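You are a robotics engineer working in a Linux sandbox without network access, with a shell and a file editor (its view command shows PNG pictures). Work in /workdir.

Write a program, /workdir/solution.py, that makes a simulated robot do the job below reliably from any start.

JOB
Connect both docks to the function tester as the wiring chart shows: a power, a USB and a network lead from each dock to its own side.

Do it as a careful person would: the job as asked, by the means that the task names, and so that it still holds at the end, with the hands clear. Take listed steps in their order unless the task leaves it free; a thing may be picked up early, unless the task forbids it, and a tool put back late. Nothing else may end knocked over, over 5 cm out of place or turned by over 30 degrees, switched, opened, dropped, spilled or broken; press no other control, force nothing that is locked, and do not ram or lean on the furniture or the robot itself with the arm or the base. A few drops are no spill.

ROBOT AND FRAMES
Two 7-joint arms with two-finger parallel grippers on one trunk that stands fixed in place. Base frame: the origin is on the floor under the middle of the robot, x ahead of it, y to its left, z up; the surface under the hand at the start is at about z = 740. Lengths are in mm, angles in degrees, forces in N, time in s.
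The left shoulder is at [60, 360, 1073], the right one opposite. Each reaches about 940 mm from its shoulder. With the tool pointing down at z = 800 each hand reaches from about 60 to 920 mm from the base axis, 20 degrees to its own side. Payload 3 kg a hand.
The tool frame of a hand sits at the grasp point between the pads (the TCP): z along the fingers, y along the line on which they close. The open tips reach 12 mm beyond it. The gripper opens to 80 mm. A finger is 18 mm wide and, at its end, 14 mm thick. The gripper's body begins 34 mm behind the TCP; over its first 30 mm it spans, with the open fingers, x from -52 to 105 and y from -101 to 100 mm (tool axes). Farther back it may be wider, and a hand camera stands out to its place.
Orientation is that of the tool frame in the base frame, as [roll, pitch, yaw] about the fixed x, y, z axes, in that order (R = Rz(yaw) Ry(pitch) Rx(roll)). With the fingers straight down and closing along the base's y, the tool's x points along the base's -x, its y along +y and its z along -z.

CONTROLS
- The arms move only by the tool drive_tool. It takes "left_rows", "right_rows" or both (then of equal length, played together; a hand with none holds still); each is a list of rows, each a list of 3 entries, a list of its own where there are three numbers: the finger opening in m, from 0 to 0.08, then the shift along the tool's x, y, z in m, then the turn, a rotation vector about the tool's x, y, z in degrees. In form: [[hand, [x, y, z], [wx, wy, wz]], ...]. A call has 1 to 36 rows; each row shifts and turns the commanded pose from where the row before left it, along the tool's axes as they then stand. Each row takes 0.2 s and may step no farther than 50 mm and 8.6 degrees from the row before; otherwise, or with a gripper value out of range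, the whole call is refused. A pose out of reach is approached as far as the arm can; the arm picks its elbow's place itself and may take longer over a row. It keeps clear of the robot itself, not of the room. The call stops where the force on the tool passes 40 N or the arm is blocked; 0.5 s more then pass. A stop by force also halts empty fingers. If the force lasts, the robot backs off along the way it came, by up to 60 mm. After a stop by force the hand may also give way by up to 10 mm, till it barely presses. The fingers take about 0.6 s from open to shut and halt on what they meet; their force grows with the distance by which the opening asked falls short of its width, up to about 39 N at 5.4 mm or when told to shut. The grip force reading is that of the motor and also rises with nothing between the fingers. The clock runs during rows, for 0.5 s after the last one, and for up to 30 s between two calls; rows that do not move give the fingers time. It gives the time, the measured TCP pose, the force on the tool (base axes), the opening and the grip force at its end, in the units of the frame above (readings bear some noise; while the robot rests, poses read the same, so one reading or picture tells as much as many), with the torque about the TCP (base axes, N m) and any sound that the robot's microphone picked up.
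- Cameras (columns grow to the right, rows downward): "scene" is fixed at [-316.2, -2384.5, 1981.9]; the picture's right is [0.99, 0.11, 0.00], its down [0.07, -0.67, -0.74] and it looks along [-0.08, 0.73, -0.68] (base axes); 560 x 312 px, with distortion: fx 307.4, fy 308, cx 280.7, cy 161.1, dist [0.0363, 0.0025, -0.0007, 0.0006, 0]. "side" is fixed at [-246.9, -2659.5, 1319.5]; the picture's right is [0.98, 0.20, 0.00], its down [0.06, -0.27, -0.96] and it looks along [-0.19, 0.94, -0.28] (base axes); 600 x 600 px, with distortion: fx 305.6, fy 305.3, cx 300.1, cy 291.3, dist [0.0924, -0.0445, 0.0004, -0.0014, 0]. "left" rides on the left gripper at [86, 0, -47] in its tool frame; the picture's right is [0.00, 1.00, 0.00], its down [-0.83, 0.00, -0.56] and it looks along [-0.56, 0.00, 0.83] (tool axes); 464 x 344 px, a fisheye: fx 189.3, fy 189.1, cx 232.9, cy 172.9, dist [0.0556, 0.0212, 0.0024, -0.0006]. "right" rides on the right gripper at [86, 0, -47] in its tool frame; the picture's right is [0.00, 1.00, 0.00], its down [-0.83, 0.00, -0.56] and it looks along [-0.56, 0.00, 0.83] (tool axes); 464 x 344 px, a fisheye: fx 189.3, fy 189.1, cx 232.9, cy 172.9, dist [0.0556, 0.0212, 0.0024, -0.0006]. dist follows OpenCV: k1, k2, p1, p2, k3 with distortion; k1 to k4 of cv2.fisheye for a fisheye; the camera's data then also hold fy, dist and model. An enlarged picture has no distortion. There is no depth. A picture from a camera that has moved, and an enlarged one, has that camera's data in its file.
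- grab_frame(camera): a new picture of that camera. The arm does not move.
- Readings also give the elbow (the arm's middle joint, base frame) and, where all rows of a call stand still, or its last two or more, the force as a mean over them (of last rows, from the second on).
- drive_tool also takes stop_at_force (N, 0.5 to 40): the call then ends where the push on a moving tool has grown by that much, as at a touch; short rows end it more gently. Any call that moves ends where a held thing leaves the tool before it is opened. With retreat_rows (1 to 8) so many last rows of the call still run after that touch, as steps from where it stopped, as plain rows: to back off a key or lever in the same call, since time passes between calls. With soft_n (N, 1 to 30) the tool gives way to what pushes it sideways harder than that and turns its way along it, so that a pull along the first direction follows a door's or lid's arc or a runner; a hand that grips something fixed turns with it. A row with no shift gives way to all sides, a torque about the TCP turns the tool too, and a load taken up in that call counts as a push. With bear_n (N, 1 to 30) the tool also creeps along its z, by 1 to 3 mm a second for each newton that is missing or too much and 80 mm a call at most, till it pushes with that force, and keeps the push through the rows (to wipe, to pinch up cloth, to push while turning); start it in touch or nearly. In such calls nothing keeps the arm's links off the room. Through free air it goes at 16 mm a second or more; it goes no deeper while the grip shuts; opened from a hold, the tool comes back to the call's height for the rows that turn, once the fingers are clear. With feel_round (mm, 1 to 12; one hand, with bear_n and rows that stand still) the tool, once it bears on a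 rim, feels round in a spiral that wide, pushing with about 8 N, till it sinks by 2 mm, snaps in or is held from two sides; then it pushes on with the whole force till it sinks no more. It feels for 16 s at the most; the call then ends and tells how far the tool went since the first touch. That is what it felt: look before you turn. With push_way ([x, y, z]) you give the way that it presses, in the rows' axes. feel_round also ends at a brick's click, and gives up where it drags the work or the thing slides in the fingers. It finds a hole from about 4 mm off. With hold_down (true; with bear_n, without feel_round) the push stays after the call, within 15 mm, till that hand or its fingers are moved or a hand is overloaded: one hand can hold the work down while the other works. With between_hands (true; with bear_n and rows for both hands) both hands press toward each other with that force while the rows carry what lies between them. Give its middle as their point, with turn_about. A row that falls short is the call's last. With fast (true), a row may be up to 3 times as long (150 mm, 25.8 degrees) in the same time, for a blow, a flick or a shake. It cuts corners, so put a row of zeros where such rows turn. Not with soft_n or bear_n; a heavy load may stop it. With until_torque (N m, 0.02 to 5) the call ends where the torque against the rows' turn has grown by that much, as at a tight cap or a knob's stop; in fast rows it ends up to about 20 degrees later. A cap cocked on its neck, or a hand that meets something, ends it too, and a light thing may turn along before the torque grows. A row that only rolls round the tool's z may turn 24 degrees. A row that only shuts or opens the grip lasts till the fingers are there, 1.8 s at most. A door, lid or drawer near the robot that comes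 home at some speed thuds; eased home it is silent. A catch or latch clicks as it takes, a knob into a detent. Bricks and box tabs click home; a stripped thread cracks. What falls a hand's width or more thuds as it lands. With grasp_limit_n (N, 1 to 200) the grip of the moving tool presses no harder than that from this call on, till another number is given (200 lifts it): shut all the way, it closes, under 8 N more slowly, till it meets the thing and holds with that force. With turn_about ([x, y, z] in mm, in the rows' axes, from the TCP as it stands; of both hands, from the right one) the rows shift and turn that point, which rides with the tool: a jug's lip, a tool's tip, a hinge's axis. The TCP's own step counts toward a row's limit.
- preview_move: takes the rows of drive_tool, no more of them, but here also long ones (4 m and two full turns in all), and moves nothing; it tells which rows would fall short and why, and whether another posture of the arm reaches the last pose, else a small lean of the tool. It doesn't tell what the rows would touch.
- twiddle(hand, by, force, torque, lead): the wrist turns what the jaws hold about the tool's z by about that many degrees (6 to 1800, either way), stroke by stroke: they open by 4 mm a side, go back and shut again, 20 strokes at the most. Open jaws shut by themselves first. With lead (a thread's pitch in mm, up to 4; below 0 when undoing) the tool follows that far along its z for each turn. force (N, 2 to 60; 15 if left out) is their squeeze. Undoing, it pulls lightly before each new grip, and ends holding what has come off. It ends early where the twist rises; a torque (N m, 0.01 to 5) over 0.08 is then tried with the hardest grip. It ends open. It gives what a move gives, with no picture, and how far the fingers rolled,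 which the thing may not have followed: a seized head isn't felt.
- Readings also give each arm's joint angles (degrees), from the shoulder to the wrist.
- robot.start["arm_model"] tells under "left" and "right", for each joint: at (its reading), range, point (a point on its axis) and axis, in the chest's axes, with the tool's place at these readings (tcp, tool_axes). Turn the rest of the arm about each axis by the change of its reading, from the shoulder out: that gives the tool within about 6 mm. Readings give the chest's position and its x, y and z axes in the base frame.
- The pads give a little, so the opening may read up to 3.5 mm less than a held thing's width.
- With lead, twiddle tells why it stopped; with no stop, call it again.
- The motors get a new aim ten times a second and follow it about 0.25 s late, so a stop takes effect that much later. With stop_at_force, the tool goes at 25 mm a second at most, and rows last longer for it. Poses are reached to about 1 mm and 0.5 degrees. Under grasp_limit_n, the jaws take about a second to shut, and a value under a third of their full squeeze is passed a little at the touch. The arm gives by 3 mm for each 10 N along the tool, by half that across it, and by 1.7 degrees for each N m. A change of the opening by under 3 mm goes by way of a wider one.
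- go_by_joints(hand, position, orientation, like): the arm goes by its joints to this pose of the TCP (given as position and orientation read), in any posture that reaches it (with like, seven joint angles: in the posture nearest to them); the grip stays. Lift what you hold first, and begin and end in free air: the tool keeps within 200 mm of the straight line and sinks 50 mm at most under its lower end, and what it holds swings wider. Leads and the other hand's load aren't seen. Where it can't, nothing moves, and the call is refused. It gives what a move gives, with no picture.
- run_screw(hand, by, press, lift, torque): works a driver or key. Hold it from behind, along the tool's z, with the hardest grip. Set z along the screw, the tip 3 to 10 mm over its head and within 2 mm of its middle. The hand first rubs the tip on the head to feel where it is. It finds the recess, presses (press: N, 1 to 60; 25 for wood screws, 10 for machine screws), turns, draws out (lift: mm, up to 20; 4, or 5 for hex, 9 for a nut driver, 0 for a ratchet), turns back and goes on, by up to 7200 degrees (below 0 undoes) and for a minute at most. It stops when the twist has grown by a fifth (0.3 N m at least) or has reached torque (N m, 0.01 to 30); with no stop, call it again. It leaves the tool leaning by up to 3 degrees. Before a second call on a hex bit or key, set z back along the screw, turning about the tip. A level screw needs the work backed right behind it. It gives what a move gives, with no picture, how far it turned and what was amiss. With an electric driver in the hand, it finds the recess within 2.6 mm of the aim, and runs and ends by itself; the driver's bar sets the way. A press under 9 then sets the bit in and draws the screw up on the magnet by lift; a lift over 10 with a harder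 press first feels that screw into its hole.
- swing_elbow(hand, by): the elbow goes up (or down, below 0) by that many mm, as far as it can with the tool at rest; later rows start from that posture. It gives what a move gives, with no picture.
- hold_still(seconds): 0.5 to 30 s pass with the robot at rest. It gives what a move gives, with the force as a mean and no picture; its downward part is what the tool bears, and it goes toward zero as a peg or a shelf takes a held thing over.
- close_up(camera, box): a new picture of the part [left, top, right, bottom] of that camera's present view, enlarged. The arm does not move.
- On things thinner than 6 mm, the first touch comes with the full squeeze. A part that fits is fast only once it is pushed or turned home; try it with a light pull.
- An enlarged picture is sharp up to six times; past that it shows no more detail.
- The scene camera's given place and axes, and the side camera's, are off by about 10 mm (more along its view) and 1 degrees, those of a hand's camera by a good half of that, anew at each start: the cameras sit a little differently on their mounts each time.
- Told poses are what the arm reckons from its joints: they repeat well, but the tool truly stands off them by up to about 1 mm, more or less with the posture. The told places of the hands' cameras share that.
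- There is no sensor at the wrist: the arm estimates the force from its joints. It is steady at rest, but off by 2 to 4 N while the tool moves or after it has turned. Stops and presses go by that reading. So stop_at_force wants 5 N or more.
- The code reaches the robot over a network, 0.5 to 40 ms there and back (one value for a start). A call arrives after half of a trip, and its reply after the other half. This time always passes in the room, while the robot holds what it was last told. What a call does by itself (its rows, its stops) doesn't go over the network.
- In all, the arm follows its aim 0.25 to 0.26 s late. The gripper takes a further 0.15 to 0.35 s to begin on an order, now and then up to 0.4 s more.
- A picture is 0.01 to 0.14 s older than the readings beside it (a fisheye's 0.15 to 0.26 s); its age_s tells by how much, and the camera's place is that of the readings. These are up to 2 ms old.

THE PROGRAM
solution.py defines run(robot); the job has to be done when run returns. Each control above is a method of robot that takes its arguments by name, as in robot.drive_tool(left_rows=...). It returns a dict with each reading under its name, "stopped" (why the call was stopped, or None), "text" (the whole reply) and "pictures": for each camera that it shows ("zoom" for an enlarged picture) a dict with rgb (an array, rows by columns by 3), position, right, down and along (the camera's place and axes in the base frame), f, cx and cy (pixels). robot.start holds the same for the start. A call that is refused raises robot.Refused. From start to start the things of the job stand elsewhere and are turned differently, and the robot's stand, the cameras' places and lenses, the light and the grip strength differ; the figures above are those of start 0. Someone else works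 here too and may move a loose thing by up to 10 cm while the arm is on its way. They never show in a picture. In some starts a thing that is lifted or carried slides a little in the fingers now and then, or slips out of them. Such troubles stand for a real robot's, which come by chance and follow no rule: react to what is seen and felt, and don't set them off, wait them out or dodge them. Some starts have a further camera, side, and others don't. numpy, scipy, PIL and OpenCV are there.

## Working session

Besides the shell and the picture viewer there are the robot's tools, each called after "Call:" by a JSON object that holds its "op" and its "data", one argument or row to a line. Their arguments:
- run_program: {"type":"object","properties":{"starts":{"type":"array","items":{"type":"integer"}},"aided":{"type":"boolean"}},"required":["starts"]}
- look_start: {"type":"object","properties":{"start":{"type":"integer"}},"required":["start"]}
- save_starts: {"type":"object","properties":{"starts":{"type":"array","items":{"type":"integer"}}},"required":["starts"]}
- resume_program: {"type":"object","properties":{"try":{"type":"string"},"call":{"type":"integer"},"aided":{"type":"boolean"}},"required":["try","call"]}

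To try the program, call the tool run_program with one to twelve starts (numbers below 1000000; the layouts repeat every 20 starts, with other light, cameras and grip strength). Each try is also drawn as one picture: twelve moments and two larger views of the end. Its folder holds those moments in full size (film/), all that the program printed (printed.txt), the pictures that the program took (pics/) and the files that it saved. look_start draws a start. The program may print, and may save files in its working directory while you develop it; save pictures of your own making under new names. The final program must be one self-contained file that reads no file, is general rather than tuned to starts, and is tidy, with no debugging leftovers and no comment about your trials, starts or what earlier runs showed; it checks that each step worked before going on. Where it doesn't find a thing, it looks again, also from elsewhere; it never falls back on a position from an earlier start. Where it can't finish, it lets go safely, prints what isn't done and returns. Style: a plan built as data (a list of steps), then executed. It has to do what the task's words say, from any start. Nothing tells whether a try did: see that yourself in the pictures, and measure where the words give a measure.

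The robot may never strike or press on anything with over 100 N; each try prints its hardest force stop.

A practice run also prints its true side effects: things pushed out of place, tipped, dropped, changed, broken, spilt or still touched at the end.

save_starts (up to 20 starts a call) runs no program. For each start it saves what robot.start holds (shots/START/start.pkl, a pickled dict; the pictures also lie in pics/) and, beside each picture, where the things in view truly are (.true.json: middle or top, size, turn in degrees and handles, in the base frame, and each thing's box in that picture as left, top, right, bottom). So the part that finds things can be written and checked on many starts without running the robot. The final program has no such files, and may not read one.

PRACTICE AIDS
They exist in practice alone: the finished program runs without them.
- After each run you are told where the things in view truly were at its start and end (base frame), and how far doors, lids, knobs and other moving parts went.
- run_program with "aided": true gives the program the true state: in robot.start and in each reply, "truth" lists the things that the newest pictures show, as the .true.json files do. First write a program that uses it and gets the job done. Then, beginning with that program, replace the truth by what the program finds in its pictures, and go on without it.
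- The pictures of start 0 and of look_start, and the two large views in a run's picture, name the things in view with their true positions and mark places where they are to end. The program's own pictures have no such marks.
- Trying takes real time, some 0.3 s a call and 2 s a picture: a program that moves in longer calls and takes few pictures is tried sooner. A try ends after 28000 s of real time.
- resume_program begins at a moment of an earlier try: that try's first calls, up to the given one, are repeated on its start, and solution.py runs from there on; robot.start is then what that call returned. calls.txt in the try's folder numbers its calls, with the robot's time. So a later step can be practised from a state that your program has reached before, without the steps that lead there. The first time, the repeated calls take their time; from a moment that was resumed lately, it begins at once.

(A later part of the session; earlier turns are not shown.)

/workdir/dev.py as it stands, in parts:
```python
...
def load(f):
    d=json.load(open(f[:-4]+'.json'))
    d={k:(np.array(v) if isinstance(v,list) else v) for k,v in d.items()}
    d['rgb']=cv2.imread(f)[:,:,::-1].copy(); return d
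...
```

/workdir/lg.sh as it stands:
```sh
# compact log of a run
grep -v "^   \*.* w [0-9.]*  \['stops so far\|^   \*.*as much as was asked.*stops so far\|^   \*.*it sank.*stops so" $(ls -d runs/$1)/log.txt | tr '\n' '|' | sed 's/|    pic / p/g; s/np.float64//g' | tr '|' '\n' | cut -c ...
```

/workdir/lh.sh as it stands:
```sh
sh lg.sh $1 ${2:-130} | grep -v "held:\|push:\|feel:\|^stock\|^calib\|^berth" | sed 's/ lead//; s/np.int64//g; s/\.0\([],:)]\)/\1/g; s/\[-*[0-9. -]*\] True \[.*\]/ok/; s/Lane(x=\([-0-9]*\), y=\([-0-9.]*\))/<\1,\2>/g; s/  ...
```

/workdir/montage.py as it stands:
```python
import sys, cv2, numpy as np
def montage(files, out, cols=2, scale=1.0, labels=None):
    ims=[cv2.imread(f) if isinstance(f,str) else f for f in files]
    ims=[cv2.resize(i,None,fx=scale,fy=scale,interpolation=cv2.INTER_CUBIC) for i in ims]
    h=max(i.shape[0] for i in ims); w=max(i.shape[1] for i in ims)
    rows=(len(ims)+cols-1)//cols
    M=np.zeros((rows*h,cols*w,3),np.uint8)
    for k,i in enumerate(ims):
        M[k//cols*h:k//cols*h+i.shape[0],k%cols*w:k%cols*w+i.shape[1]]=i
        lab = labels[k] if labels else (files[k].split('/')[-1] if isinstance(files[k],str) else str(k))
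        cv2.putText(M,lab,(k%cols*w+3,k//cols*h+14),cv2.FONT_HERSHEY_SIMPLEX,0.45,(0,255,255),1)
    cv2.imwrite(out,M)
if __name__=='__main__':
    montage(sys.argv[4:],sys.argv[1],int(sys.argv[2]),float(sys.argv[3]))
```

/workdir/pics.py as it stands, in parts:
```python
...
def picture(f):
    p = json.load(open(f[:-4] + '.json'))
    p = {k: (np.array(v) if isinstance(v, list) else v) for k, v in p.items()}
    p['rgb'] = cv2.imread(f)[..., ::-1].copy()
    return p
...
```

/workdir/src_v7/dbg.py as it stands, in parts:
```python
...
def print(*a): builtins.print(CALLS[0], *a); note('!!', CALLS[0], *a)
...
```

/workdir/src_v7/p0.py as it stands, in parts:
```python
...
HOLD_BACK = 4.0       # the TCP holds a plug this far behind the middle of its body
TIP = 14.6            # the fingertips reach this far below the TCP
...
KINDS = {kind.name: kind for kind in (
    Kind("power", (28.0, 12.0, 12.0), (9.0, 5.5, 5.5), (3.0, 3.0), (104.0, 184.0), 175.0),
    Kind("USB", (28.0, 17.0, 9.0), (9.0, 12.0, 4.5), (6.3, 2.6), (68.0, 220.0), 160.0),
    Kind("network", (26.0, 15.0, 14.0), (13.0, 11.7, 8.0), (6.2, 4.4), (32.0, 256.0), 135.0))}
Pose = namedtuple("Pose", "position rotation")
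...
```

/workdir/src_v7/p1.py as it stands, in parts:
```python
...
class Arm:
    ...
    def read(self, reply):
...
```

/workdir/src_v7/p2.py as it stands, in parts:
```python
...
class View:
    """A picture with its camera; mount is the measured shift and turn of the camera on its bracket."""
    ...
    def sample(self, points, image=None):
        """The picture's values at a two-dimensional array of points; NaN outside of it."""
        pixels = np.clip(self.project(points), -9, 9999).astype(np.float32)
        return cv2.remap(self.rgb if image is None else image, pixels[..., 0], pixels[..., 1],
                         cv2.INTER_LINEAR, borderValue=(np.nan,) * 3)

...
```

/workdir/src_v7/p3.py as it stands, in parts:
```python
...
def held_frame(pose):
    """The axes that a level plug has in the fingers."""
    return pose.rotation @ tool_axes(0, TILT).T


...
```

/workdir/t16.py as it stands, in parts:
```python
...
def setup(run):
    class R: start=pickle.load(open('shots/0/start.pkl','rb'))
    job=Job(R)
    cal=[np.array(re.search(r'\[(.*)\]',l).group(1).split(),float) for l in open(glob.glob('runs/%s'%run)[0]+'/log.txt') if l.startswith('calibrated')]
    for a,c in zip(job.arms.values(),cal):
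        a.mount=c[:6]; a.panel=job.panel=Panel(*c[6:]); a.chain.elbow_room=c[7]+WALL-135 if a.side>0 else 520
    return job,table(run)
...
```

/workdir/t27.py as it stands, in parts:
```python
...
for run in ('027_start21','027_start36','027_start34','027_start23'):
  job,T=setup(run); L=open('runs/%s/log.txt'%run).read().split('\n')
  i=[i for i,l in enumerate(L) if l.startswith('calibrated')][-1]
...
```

```bash
cd /workdir && for s in 44 56; do echo "--- $s"; sh lh.sh 032_start$s 400 | grep -v "^== .* plug .* ok p[0-9]*$\|^inspect\|^    pic" | cut -c1-210 | sed 's/ p[0-9]* p[0-9 p]*$//' ; done
```

```text
--- 44
lay out r.USB [<-155,-54>, <-100,-55>]  p113
== r.USB (-79,-54 -30°) (-53,-9 -24°) lift r.at [-210.   49.] to <-155,-54> G cost 0.0 open 18 yaw 63 z 0.4 width 3.0
== r.USB (-154,-82 0°) (-158,-20 0°)
lay out l.USB [<-65,319>, <-50,345>]  p159
== l.USB (-132,251 0°) (-134,302 0°) p162 move l.USB (-135,304 1°) by 17.0 at 4.0 G cost 0.0 open 29 yaw 1 z -0.0 width 16.2 L (-77,357 0°) p182
== l.USB (-127,251 -30°) (-76,356 0°) p185 move l.USB (-129,252 -32°) by 17.0 at 4.0 G cost 0.0 open 29 yaw -32 z -0.0 width 16.2 L (-69,291 0°) p205
== l.USB (-68,290 0°) (-76,354 0°)
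lay out l.pow [<-155,54>, <-100,45>]  p209
== l.pow (-23,104 12°) (-39,154 18°) lift l.at [-188.   79.] to <-155,54> G cost 0.3 open 18 yaw -70 z -0.1 width 2.9 p225
  taken <-155,54> p245
== l.pow (-152,28 0°) (-152,84 0° 1.29)
lay out r.pow [<-50,-355>, <-50,-375>]  p255
== r.pow (-54,-210 6°) (-60,-158 6°) lift l.at [-218. -204.] to <-50,-355> G cost 1.0 open 18 yaw -87 z 0.0 width 2.9
== r.pow (-65,-402 0°) (-52,-325 0°)
lay out r.net [<-100,-254>, <-100,-255>]  p312
== r.net (-145,-271 -30°) (-119,-226 -30°) lift l.at [-274. -166.] to <-100,-254> G cost 0.7 open 18 yaw -108 z 0.3 width 2.9
== r.net (-96,-289 0°) (-103,-216 0°)
lay out r.pow [<-100,-154>, <-50,-335>]  p366
== r.pow (-64,-402 0°) (-51,-325 0°) lift l.at [-216. -351.] to <-100,-154> G cost 0.7 open 18 yaw -98 z -0.1 width 2.9
== r.pow (-101,-190 0°) (-103,-119 6°)
lay out l.net [<-100,154>, <-50,405>] covered p430
== l.net (-103,167 48°) (-144,170 96°) p433 move l.net (-145,172 95°) by 15.0 at 4.0 G cost 0.8 open 20 yaw 95 z 0.5 width 14.4 L (-70,224 15°) p458
== l.net (-71,203 30° 1.23) (-68,230 42° 1.26) p461 move l.net (-74,203 30°) by 4.0 at 32.0 G cost 3.4 open 8 yaw 26 z 3.6 width 2.7 L (-71,158 0°) p481
== l.net (-68,158 -6°) (-74,228 48°)
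lay out l.net [<-50,405>, <-100,185>]  p521
== l.net (-67,158 -6°) (-73,228 48°) p524 move l.net (-74,229 50°) by 15.0 at 4.0 G cost 1.5 open 36 yaw 26 z -0.4 width 14.6 L (-58,222 0°) p543
== l.net (-66,165 -24°) (-56,225 12°) p546 move l.net (-66,165 -22°) by 15.0 at 4.0 G cost 0.0 open 27 yaw -22 z -0.0 width 14.4 L (-58,164 0°) p565
== l.net (-56,164 -12°) (-56,223 30°)
lay out l.pow [<-155,54>, <-100,45>]  p568
== l.pow (-151,32 0°) (-166,128 24°) p571 move l.pow (-151,33 2°) by 12.0 at 4.0 G cost 0.0 open 24 yaw 2 z 0.1 width 11.2 L (-85,26 0°) p591
== l.pow (-83,25 6°) (-163,129 42°) p594 move l.pow (-164,129 42°) by 12.0 at 4.0 G cost 0.7 open 24 yaw 42 z 3.5 width 11.2 L (-85,84 0°) p616
== l.pow (-83,26 6°) (-85,84 0°)
lay out l.net [<-100,154>, <-50,405>]  p620
== l.net (-56,164 -12°) (-57,223 30°) lift l.at [-207.  154.] to <-100,154> G cost 0.6 open 18 yaw -65 z 0.7 width 2.7
== l.net (-91,134 0°) (-95,180 0°)
lay out l.pow [<-155,54>, <-100,45>]  p659
== l.pow (-83,25 6°) (-85,83 0°) lift l.at [-247.   52.] to <-155,54> G cost 0.3 open 18 yaw -86 z -0.1 width 2.7
== l.pow (-153,22 0°) (-156,83 0°) p705
== r.pow (-100,-189 0°) (-102,-118 6°) p708 plug (-104,-119 5°) -> -104.0 0.0 G cost 0.0 open 24 yaw 5 z -0.2 width 11.4 p721 p723 p725 L (-115,-120 0°)
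!! 733 connect r.pow: the plug sits askew in the fingers p739
== r.pow [-184] (-98,-193 -30°) p774 plug (-98,-192 -31°) -> -184.0 None move r.pow (-98,-192 -31°) by 4.0 at 33.0 G cost 2.2 open 16 yaw -34 z -0.0 width 2.7 L (-107,-176 0°) p794
== r.USB [-68] (-148,-23 72°) p932 plug (-149,-22 74° 0.88) -> -68.0 0.0 G cost 0.0 open 29 yaw 74 z -0.1 width 16.2 ok
== l.pow [104] (-147,24 -66°) p1144 plug (-146,24 -63°) -> 104.0 0.0 G cost 0.0 open 24 yaw -63 z -0.3 width 11.4 ok
!! 1201 All sixs are plugged in.
--- 56
lay out r.pow [<-100,-154>, <-50,-335>]  p120
== r.pow (-49,-178 -12°) (-39,-126 -12°) lift r.at [-206. -115.] to <-100,-154> G cost 0.0 open 18 yaw -98 z -0.5 width 2.6
== r.pow (-98,-189 0°) (-102,-118 0°)
lay out r.USB [<-155,-54>, <-100,-55>]  p162
== r.USB (-95,-66 -24°) (-74,-18 -24°) lift r.at [-237.    8.] to <-155,-54> G cost 1.5 open 18 yaw -69 z 0.1 width 2.2 p178
  taken <-155,-54>
== r.USB (-55,-370 -12°) (-52,-325 -12°)
lay out l.net [<-100,154>, <-100,165>]  p211
== l.net (-67,151 12°) (-82,202 18°) lift l.at [-232.  129.] to <-100,154> G cost 0.0 open 18 yaw -70 z -0.1 width 2.2
== l.net (-100,119 0°) (-106,195 0°)
lay out l.USB [<-100,294>, <-50,345>]  p250
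== l.USB (34,318 6°) (27,369 6°) lift l.at [-135.  319.] to <-100,294> G cost 0.0 open 18 yaw -72 z -0.5 width 2.4
== l.USB (-97,262 0°) (-100,319 0°)
lay out l.pow [<-155,54>, <-100,45>]  p289
== l.pow (-44,48 48°) (-63,96 48°) lift l.at [-178.  -31.] to <-155,54> G cost 0.0 open 18 yaw -72 z -0.2 width 2.6
== l.pow (-163,21 6°) (-157,93 6°)
lay out l.pow [<-155,54>, <-100,45>]  p329
== l.pow (-163,21 6°) (-157,93 6°) p332 move l.pow (-164,21 5°) by 12.0 at 4.0 G cost 0.0 open 24 yaw 5 z -0.3 width 11.0 L (-86,24 0°) p350
== l.pow (-85,25 12°) (-154,97 24°) p353 move l.pow (-155,96 24°) by 12.0 at 4.0 G cost 0.6 open 24 yaw 24 z 3.6 width 11.0 L (-87,82 0°) p373
== l.pow (-85,25 12°) (-85,82 0°)
lay out r.USB [<-155,-54>, <-100,-55>]  p385
== r.USB (-55,-370 -12°) (-51,-325 -12°) lift r.at [-217. -320.] to <-155,-54> G cost 0.0 open 18 yaw -94 z 0.3 width 2.7
== r.USB (-151,-78 0°) (-160,-21 0°)
lay out l.pow [<-155,54>, <-100,45>]  p437
== l.pow (-85,24 12°) (-85,82 0°) lift l.at [-245.   43.] to <-155,54> G cost 0.0 open 18 yaw -93 z 0.4 width 2.6
== l.pow (-160,17 0°) (-162,97 6°)
lay out l.pow [<-155,54>, <-100,45>]  p477
== l.pow (-160,16 0°) (-162,97 6°) p480 move l.pow (-160,17 1°) by 12.0 at 4.0 G cost 0.3 open 20 yaw 1 z -0.3 width 11.0 L (-86,24 0°) p498
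== l.pow (-85,24 12°) (-159,101 24°) p501 move l.pow (-159,100 25°) by 12.0 at 4.0 G cost 1.1 open 20 yaw 25 z 3.4 width 11.0 L (-87,82 0°) p521
== l.pow (-84,23 12°) (-86,82 0°)
lay out l.pow [<-155,54>, <-100,45>]  p524
== l.pow (-85,22 12°) (-86,82 0°) lift l.at [-244.   42.] to <-155,54> G cost 0.0 open 18 yaw -92 z -0.1 width 2.4
== l.pow (-159,16 0°) (-166,100 0°) p573
== r.USB [-68] (-150,-27 78°) p730 plug (-149,-27 77°) -> -68.0 0.0 G cost 0.0 open 29 yaw 77 z -0.0 width 16.0 ok
== l.pow [104] (-152,15 -66°) p929 plug (-152,15 -65°) -> 104.0 0.0 G cost 0.0 open 24 yaw -65 z 0.3 width 11.0 ok
!! 986 All sixs are plugged in.
```

```bash
cd /workdir && grep -n "held\|push\|feel\|bear" runs/032_start44/log.txt | head -8; python3 pics.py 032_start44 6 0.55 430 458 481 543 565 659 721-725 770-774 1196-1201; cp v/a.png v/b.png;  python3 pics.py 032_start56 6 0.55 573 576 600-610 630-642 727 760-770 975-986; python3 -c "
import cv2,numpy as np
a=cv2.imread('v/b.png');b=cv2.imread('v/a.png');w=max(a.shape[1],b.shape[1])
f=lambda x:np.pad(x,((0,0),(0,w-x.shape[1]),(0,0)))
cv2.imwrite('v/a.png',np.vstack([f(a),f(b)]))"
```

```text
172:  held: lift -5.6 (0.14) pitch -13.4 (0.15)
183:  held: lift -5.7 (0.14) pitch 0.0 (0.03)
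184:  push: [-9.9  0.3 -0.3] False [-2.3 -1.4  0.6]
185:  feel: [-0.1 -0.5 -4.9] True [-2.3  0.3  1.5]
186:  bear: [-0.1 -0.5 -4.8] True [-17.1  -1.8   3.5]
202:  held: lift -0.4 (0.17) pitch -1.6 (0.16)
203:  push: [-3.6 -0.5 -0.4] False [ 3.2 -1.3 -0.7]
204:  feel: [-0.7 -0.5  0.1] True [-0.5 -1.   0.7]
```

View /workdir/v/a.png

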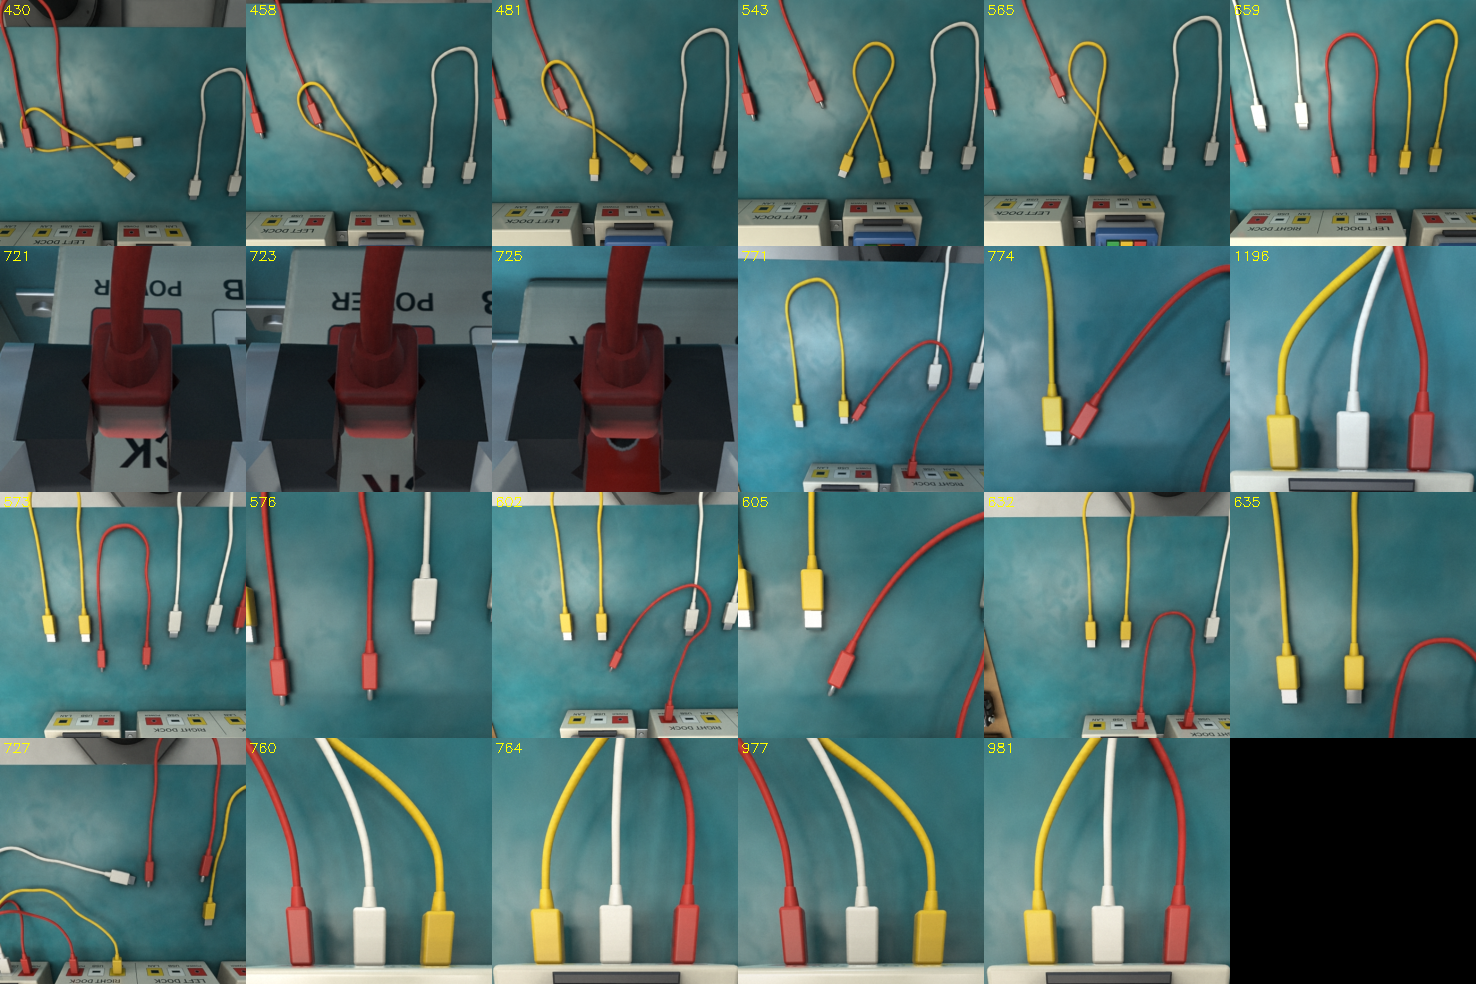

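```bash
cd /workdir && cat > t29.py <<'E'
import glob,re,numpy as np
rows=[]
for f in sorted(glob.glob('runs/02[2-7]_*/log.txt')+glob.glob('runs/03[2-9]_*/log.txt')+glob.glob('runs/04*/log.txt')):
    L=open(f).read().split('\n'); kind=None
    for i,l in enumerate(L):
        if l.startswith('=='): kind=l.split()[1][0]+l.split()[2][0]
        m=re.match(r'  held: lift (\S+) \((\S+)\) pitch (\S+) \((\S+)\)',l)
        if m:
            nxt=[x for x in L[i+1:i+4] if x.startswith(('  push','  feel','  bear'))]
            z=float(re.search(r'\[(.*?)\]',nxt[-1]).group(1).split()[2]) if nxt and 'True' in nxt[-1] else np.nan
            rows.append((f[5:-8],L[i-1].split()[-1],kind,*map(float,m.groups()),z))
a=np.array([r[3:] for r in rows]); print(len(a),'lift pct',np.percentile(a[:,0],[1,5,50,95,99]),'pitch',np.percentile(a[:,2],[1,5,50,95,99]),'z',np.nanpercentile(a[:,4],[1,5,50,95,99]))
for r in rows:
    if abs(r[3]+.3)>1.6 or abs(r[5])>7 or not abs(r[7])<2: print(r)
E
python3 t29.py
```

```text
354 lift pct [-3.241 -0.935 -0.35   0.3    0.894] pitch [-8.276 -1.67  -0.7    0.4    1.9  ] z [-1.532 -0.5    0.1    0.8    1.254]
('026_start16', '977', 'rp', 3.6, 0.26, -7.8, 0.14, nan)
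('026_start16', '989', 'rp', 3.5, 0.29, -7.9, 0.16, nan)
('026_start16', '1024', 'rp', 0.2, 0.31, 0.0, 0.02, nan)
('026_start16', '1036', 'rp', -0.1, 0.23, 0.0, 0.04, nan)
('026_start16', '1092', 'rp', 1.0, 0.32, -8.7, 0.08, 2.1)
('026_start6', '2923', 'ln', 2.0, 0.19, -8.8, 0.15, -0.5)
('027_start20', '812', 'lp', -3.0, 0.12, 0.0, 0.01, -1.9)
('027_start22', '511', 'rp', -2.1, 0.24, -1.4, 0.19, -0.6)
('027_start34', '882', 'lU', -0.1, 0.34, 0.0, 0.05, nan)
('027_start36', '755', 'lp', -3.1, 0.17, 0.0, 0.03, -1.9)
('027_start37', '868', 'lp', -6.3, 0.09, -12.4, 0.09, nan)
('032_start44', '725', 'rp', -5.6, 0.14, -13.4, 0.15, nan)
('032_start44', '759', 'rp', -5.7, 0.14, 0.0, 0.03, -4.8)
('032_start44', '949', 'rU', -2.3, 0.31, 1.1, 0.14, -0.1)
('032_start45', '406', 'rp', -3.4, 0.17, 0.0, 0.01, -2.4)
('032_start48', '1024', 'lU', -2.0, 0.08, 0.0, 0.03, -1.0)
('032_start53', '766', 'lU', -2.3, 0.08, 0.0, 0.04, -1.1)
```

```bash
cd /workdir && cat > t30.py <<'E'
from t16 import *
import t16
ST=pickle.load(open('shots/0/start.pkl','rb'))
def shots_of(run,call,hand):
    job,T=setup(run); arm=job.arms[hand]; pic0,pose0=arm.lens
    A0=np.stack([pic0[n] for n in ('right','down','along')],1); out=[]
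    for c in (call-4,call-2,call):
        p=picture(T[c]); 
        out.append((View(p,arm.mount),p))
    return job,arm,out,pic0,pose0,A0
if __name__=='__main__':
    job,arm,out,pic0,pose0,A0=shots_of('032_start44',725,'right')
    print({k:v for k,v in out[0][1].items() if k!='rgb'}); print({k:v for k,v in pic0.items() if k!='rgb'}, pose0)
E
python3 t30.py; ls t*.py | tr '\n' ' '; grep -l measure_held t*.py
```

```text
{'position': array([361.3, -43.3, 827.6]), 'right': array([-0.,  1., -0.]), 'down': array([0.59, 0.  , 0.81]), 'along': array([ 0.81,  0.  , -0.59]), 'f': 1086.6, 'cx': 282.3, 'cy': -174.2, 'age_s': 0.235}
{'position': array([ 405.8, -234.6, 1144.3]), 'right': array([-0.,  1., -0.]), 'down': array([0.83, 0.  , 0.56]), 'along': array([ 0.56, -0.  , -0.83]), 'f': 189.3, 'cx': 232.9, 'cy': 172.9, 'fy': 189.1, 'dist': array([ 0.06,  0.02,  0.  , -0.  ]), 'model': 'fisheye', 'age_s': 0.208} Pose(position=array([ 490.7, -234.7, 1096.4]), rotation=array([[-1.,  0., -0.],
       [ 0.,  1.,  0.],
       [ 0., -0., -1.]]))
t1.py t10.py t11.py t12.py t13.py t14.py t15.py t16.py t17.py t18.py t19.py t2.py t20.py t21.py t22.py t23.py t24.py t25.py t26.py t27.py t28.py t29.py t3.py t30.py t4.py t5.py t6.py t7.py t8.py t9.py 
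```

```bash
cd /workdir && cat > t30.py <<'E'
from t16 import *
import t16
from t29 import rows
KN={'p':'power','U':'USB','n':'network'}
cache={}
def shots_of(run,call,hand):
    if run not in cache: cache[run]=setup(run)
    job,T=cache[run]; arm=job.arms[hand]; pic0,pose0=arm.lens
    A0=np.stack([pic0[n] for n in ('right','down','along')],1); out=[]
    for c in (call-4,call-2,call):
        p=picture(T[c]); A=np.stack([p[n] for n in ('right','down','along')],1); M=A@A0.T
        out.append((View(p,arm.mount),Pose(p['position']-M@(pic0['position']-pose0.position),M@pose0.rotation)))
    return out
def height_of(run,call,kind):
    L=open('runs/%s/log.txt'%run).read().split('\n'); i=L.index('    pic %d'%call)
    z=[float(l.split()[8]) for l in L[:i] if l.startswith('  grasp:')][-1]
    job=cache[run][0]; return z
data=[]
for r in rows:
    if not r[0].startswith(('027','032','026_start16')): continue
    hand={'r':'right','l':'left'}[r[2][0]]; kind=KINDS[KN[r[2][1]]]
    try: shots=shots_of(r[0],int(r[1]),hand)
    except KeyError: continue
    job=cache[r[0]][0]; z=height_of(r[0],int(r[1]),kind)
    mat=np.mean([a.panel.mat_z for a in job.arms.values()])
    height=kind.body[2]/2-min(mat+15.05+z-job.arms[hand].panel.mat_z,TIP+6)
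    length,width,thickness=kind.body; offsets=np.arange(-7,7,0.05)
    def edge(along,across,z):
        y,z=np.meshgrid(across,z+offsets); points=np.stack([np.full_like(y,HOLD_BACK+along),y,z],-1); out=[]
        for view,pose in shots: out.append(view.sample(pose.position+points@held_frame(pose).T))
        return np.array(out)
    data.append((r,edge(length/2-1.3,np.arange(2.5-width/2,width/2-2.5,0.1),height+thickness/2)))
pickle.dump(data,open('v/held.pkl','wb'))
E
python3 t30.py > /dev/null; cat > t31.py <<'E'
import pickle,numpy as np,cv2
from montage import montage
data=pickle.load(open('v/held.pkl','rb')); print(len(data))
ims=[];labs=[]
for r,e in data:
    if abs(r[3]+.3)>1.6 or r[4]<0.1:
        im=np.hstack([cv2.resize(np.nan_to_num(x),(40,280)) for x in e]).clip(0,255).astype(np.uint8)[::-1,:,::-1].copy()
        for v,c in ((r[3],(0,0,255)),(r[3]-r[7] if r[7]==r[7] else 99,(0,255,0)),(0,(255,255,0))):
            cv2.line(im,(0,int(140-20*v)),(10,int(140-20*v)),c,2)
        ims.append(im); labs.append(r[0][-2:]+' '+r[2]+' %.2f'%r[4])
montage(ims,'v/a.png',12,1,labs)
E
python3 t31.py
```

```text
298
```

View /workdir/v/a.png

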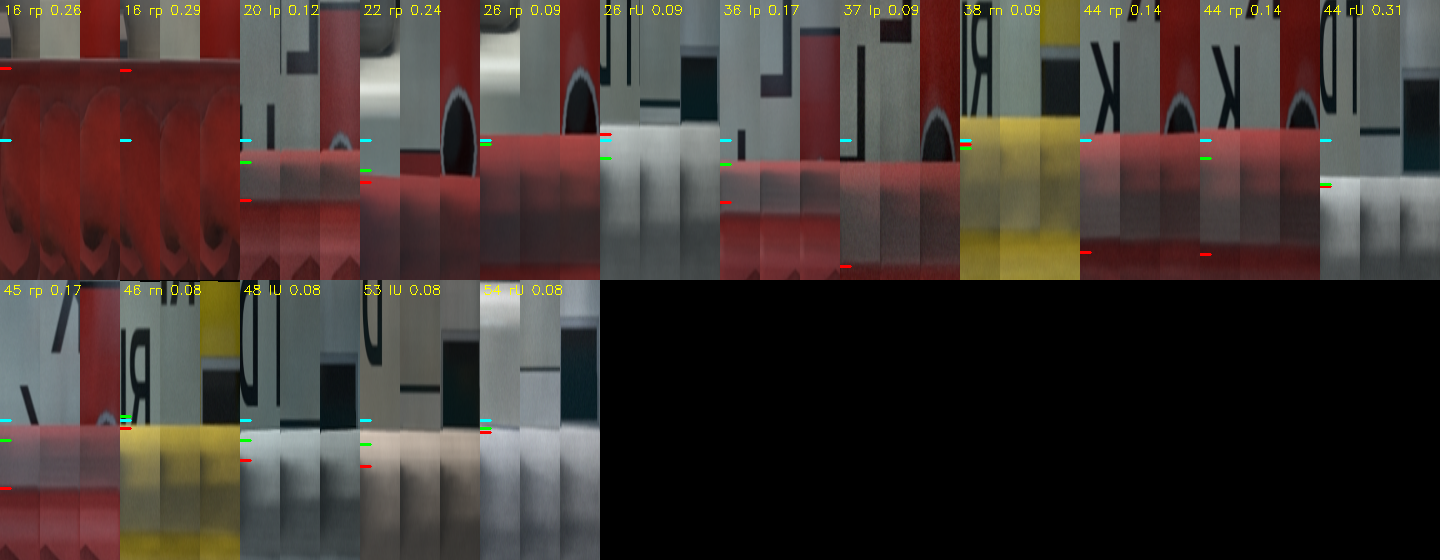

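```bash
cd /workdir && cat > t31.py <<'E'
import pickle,numpy as np,cv2
from montage import montage
data=pickle.load(open('v/held.pkl','rb')); offsets=np.arange(-7,7,0.05)
def strips(e): return np.array([cv2.GaussianBlur(x,(0,0),1.5) for x in e])
def contrast(a,b): return (a-b)/(a+b+40).mean(-1,keepdims=True)
def edges(s): return np.nan_to_num(np.linalg.norm(contrast(np.roll(s,-2,1),np.roll(s,2,1)).mean(2),axis=-1))*(abs(offsets)<6.8)
def old(e):
    p=edges(strips(e)); return np.minimum(np.median(p,0),4*p.min(0))
def new(e):
    s=strips(e); p=edges(s)
    d=np.nan_to_num(np.linalg.norm(contrast(s,np.roll(s,1,0)),axis=-1).mean(2).max(0))
    step=np.convolve(d,np.r_[np.ones(20),0,-np.ones(20)]/20,'same')
    inner=np.convolve(d,np.r_[np.zeros(34),np.ones(27)]/27,'same')
    return p.mean(0)*np.clip(step/(inner+0.1),0,1)
ims=[];labs=[];sc=[];df=[]
for r,e in data:
    a,b=old(e),new(e); la,lb=offsets[a.argmax()],offsets[b.argmax()]; sc.append(b.max()); df.append(lb-la)
    if abs(la-lb)>0.25 or b.max()<0.1:
        im=np.hstack([cv2.resize(np.nan_to_num(x),(40,280)) for x in e]).clip(0,255).astype(np.uint8)[::-1,:,::-1].copy()
        cv2.line(im,(0,int(140-20*la)),(10,int(140-20*la)),(0,0,255),2); cv2.line(im,(110,int(140-20*lb)),(120,int(140-20*lb)),(0,255,0),2)
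        ims.append(im); labs.append(r[0][-2:]+' '+r[2]+' %.2f'%b.max())
print(len(ims),np.percentile(sc,[0,1,5,50]),np.percentile(df,[5,50,95]))
montage(ims[:36],'v/a.png',12,1,labs)
E
python3 t31.py
```

```text
4 [0.09366362 0.17739442 0.2475915  0.37312841] [-0.05  0.    0.05]
```

View /workdir/v/a.png

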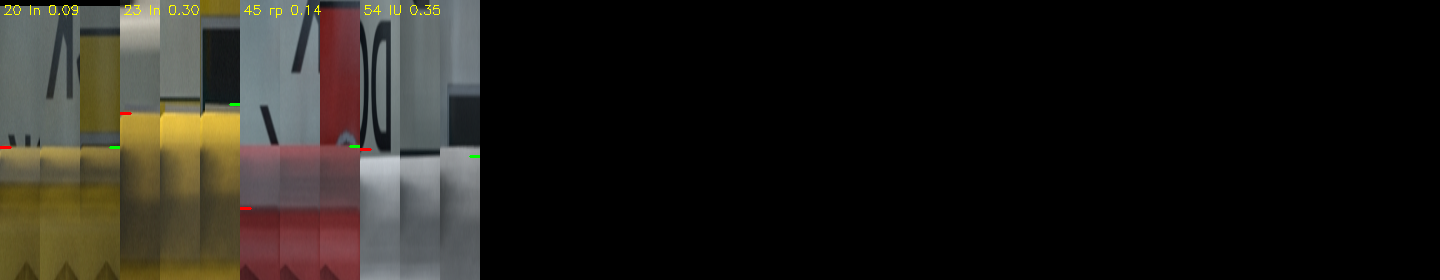

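```bash
cd /workdir && cat >> t31.py <<'E'
for f in (old,new):
    m=[]
    for r,e in data:
        a=f(e); l=offsets[new(e).argmax()]; m.append(a[abs(offsets-l)>1].max()/a[abs(offsets-l)<=1].max())
    print(f.__name__,np.round(np.sort(m)[-14:],2),np.median(m))
for r,e in data:
    if abs(r[3]+.3)>1.6: print(r,offsets[old(e).argmax()].round(2),old(e).max().round(2),offsets[new(e).argmax()].round(2))
E
python3 t31.py
```

```text
4 [0.09366362 0.17739442 0.2475915  0.37312841] [-0.05  0.    0.05]
old [0.62 0.63 0.63 0.63 0.66 0.69 0.69 0.69 0.72 0.77 0.87 0.88 0.91 1.25] 0.29485804
new [0.36 0.37 0.38 0.39 0.41 0.42 0.43 0.44 0.48 0.55 0.67 0.67 0.78 0.88] 0.08164311094219809
('026_start16', '977', 'rp', 3.6, 0.26, -7.8, 0.14, nan) 3.85 0.3 3.9
('026_start16', '989', 'rp', 3.5, 0.29, -7.9, 0.16, nan) 3.85 0.29 3.85
('027_start20', '812', 'lp', -3.0, 0.12, 0.0, 0.01, -1.9) -0.5 0.19 -0.5
('027_start22', '511', 'rp', -2.1, 0.24, -1.4, 0.19, -0.6) -1.8 0.25 -1.8
('027_start36', '755', 'lp', -3.1, 0.17, 0.0, 0.03, -1.9) -1.05 0.18 -1.05
('027_start37', '868', 'lp', -6.3, 0.09, -12.4, 0.09, nan) -1.1 0.46 -1.1
('032_start44', '725', 'rp', -5.6, 0.14, -13.4, 0.15, nan) 0.35 0.3 0.35
('032_start44', '759', 'rp', -5.7, 0.14, 0.0, 0.03, -4.8) 0.6 0.29 0.55
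('032_start44', '949', 'rU', -2.3, 0.31, 1.1, 0.14, -0.1) -1.85 0.31 -1.85
('032_start45', '406', 'rp', -3.4, 0.17, 0.0, 0.01, -2.4) -3.4 0.17 -0.3
('032_start48', '1024', 'lU', -2.0, 0.08, 0.0, 0.03, -1.0) -0.45 0.72 -0.45
('032_start53', '766', 'lU', -2.3, 0.08, 0.0, 0.04, -1.1) -0.55 0.3 -0.5
```

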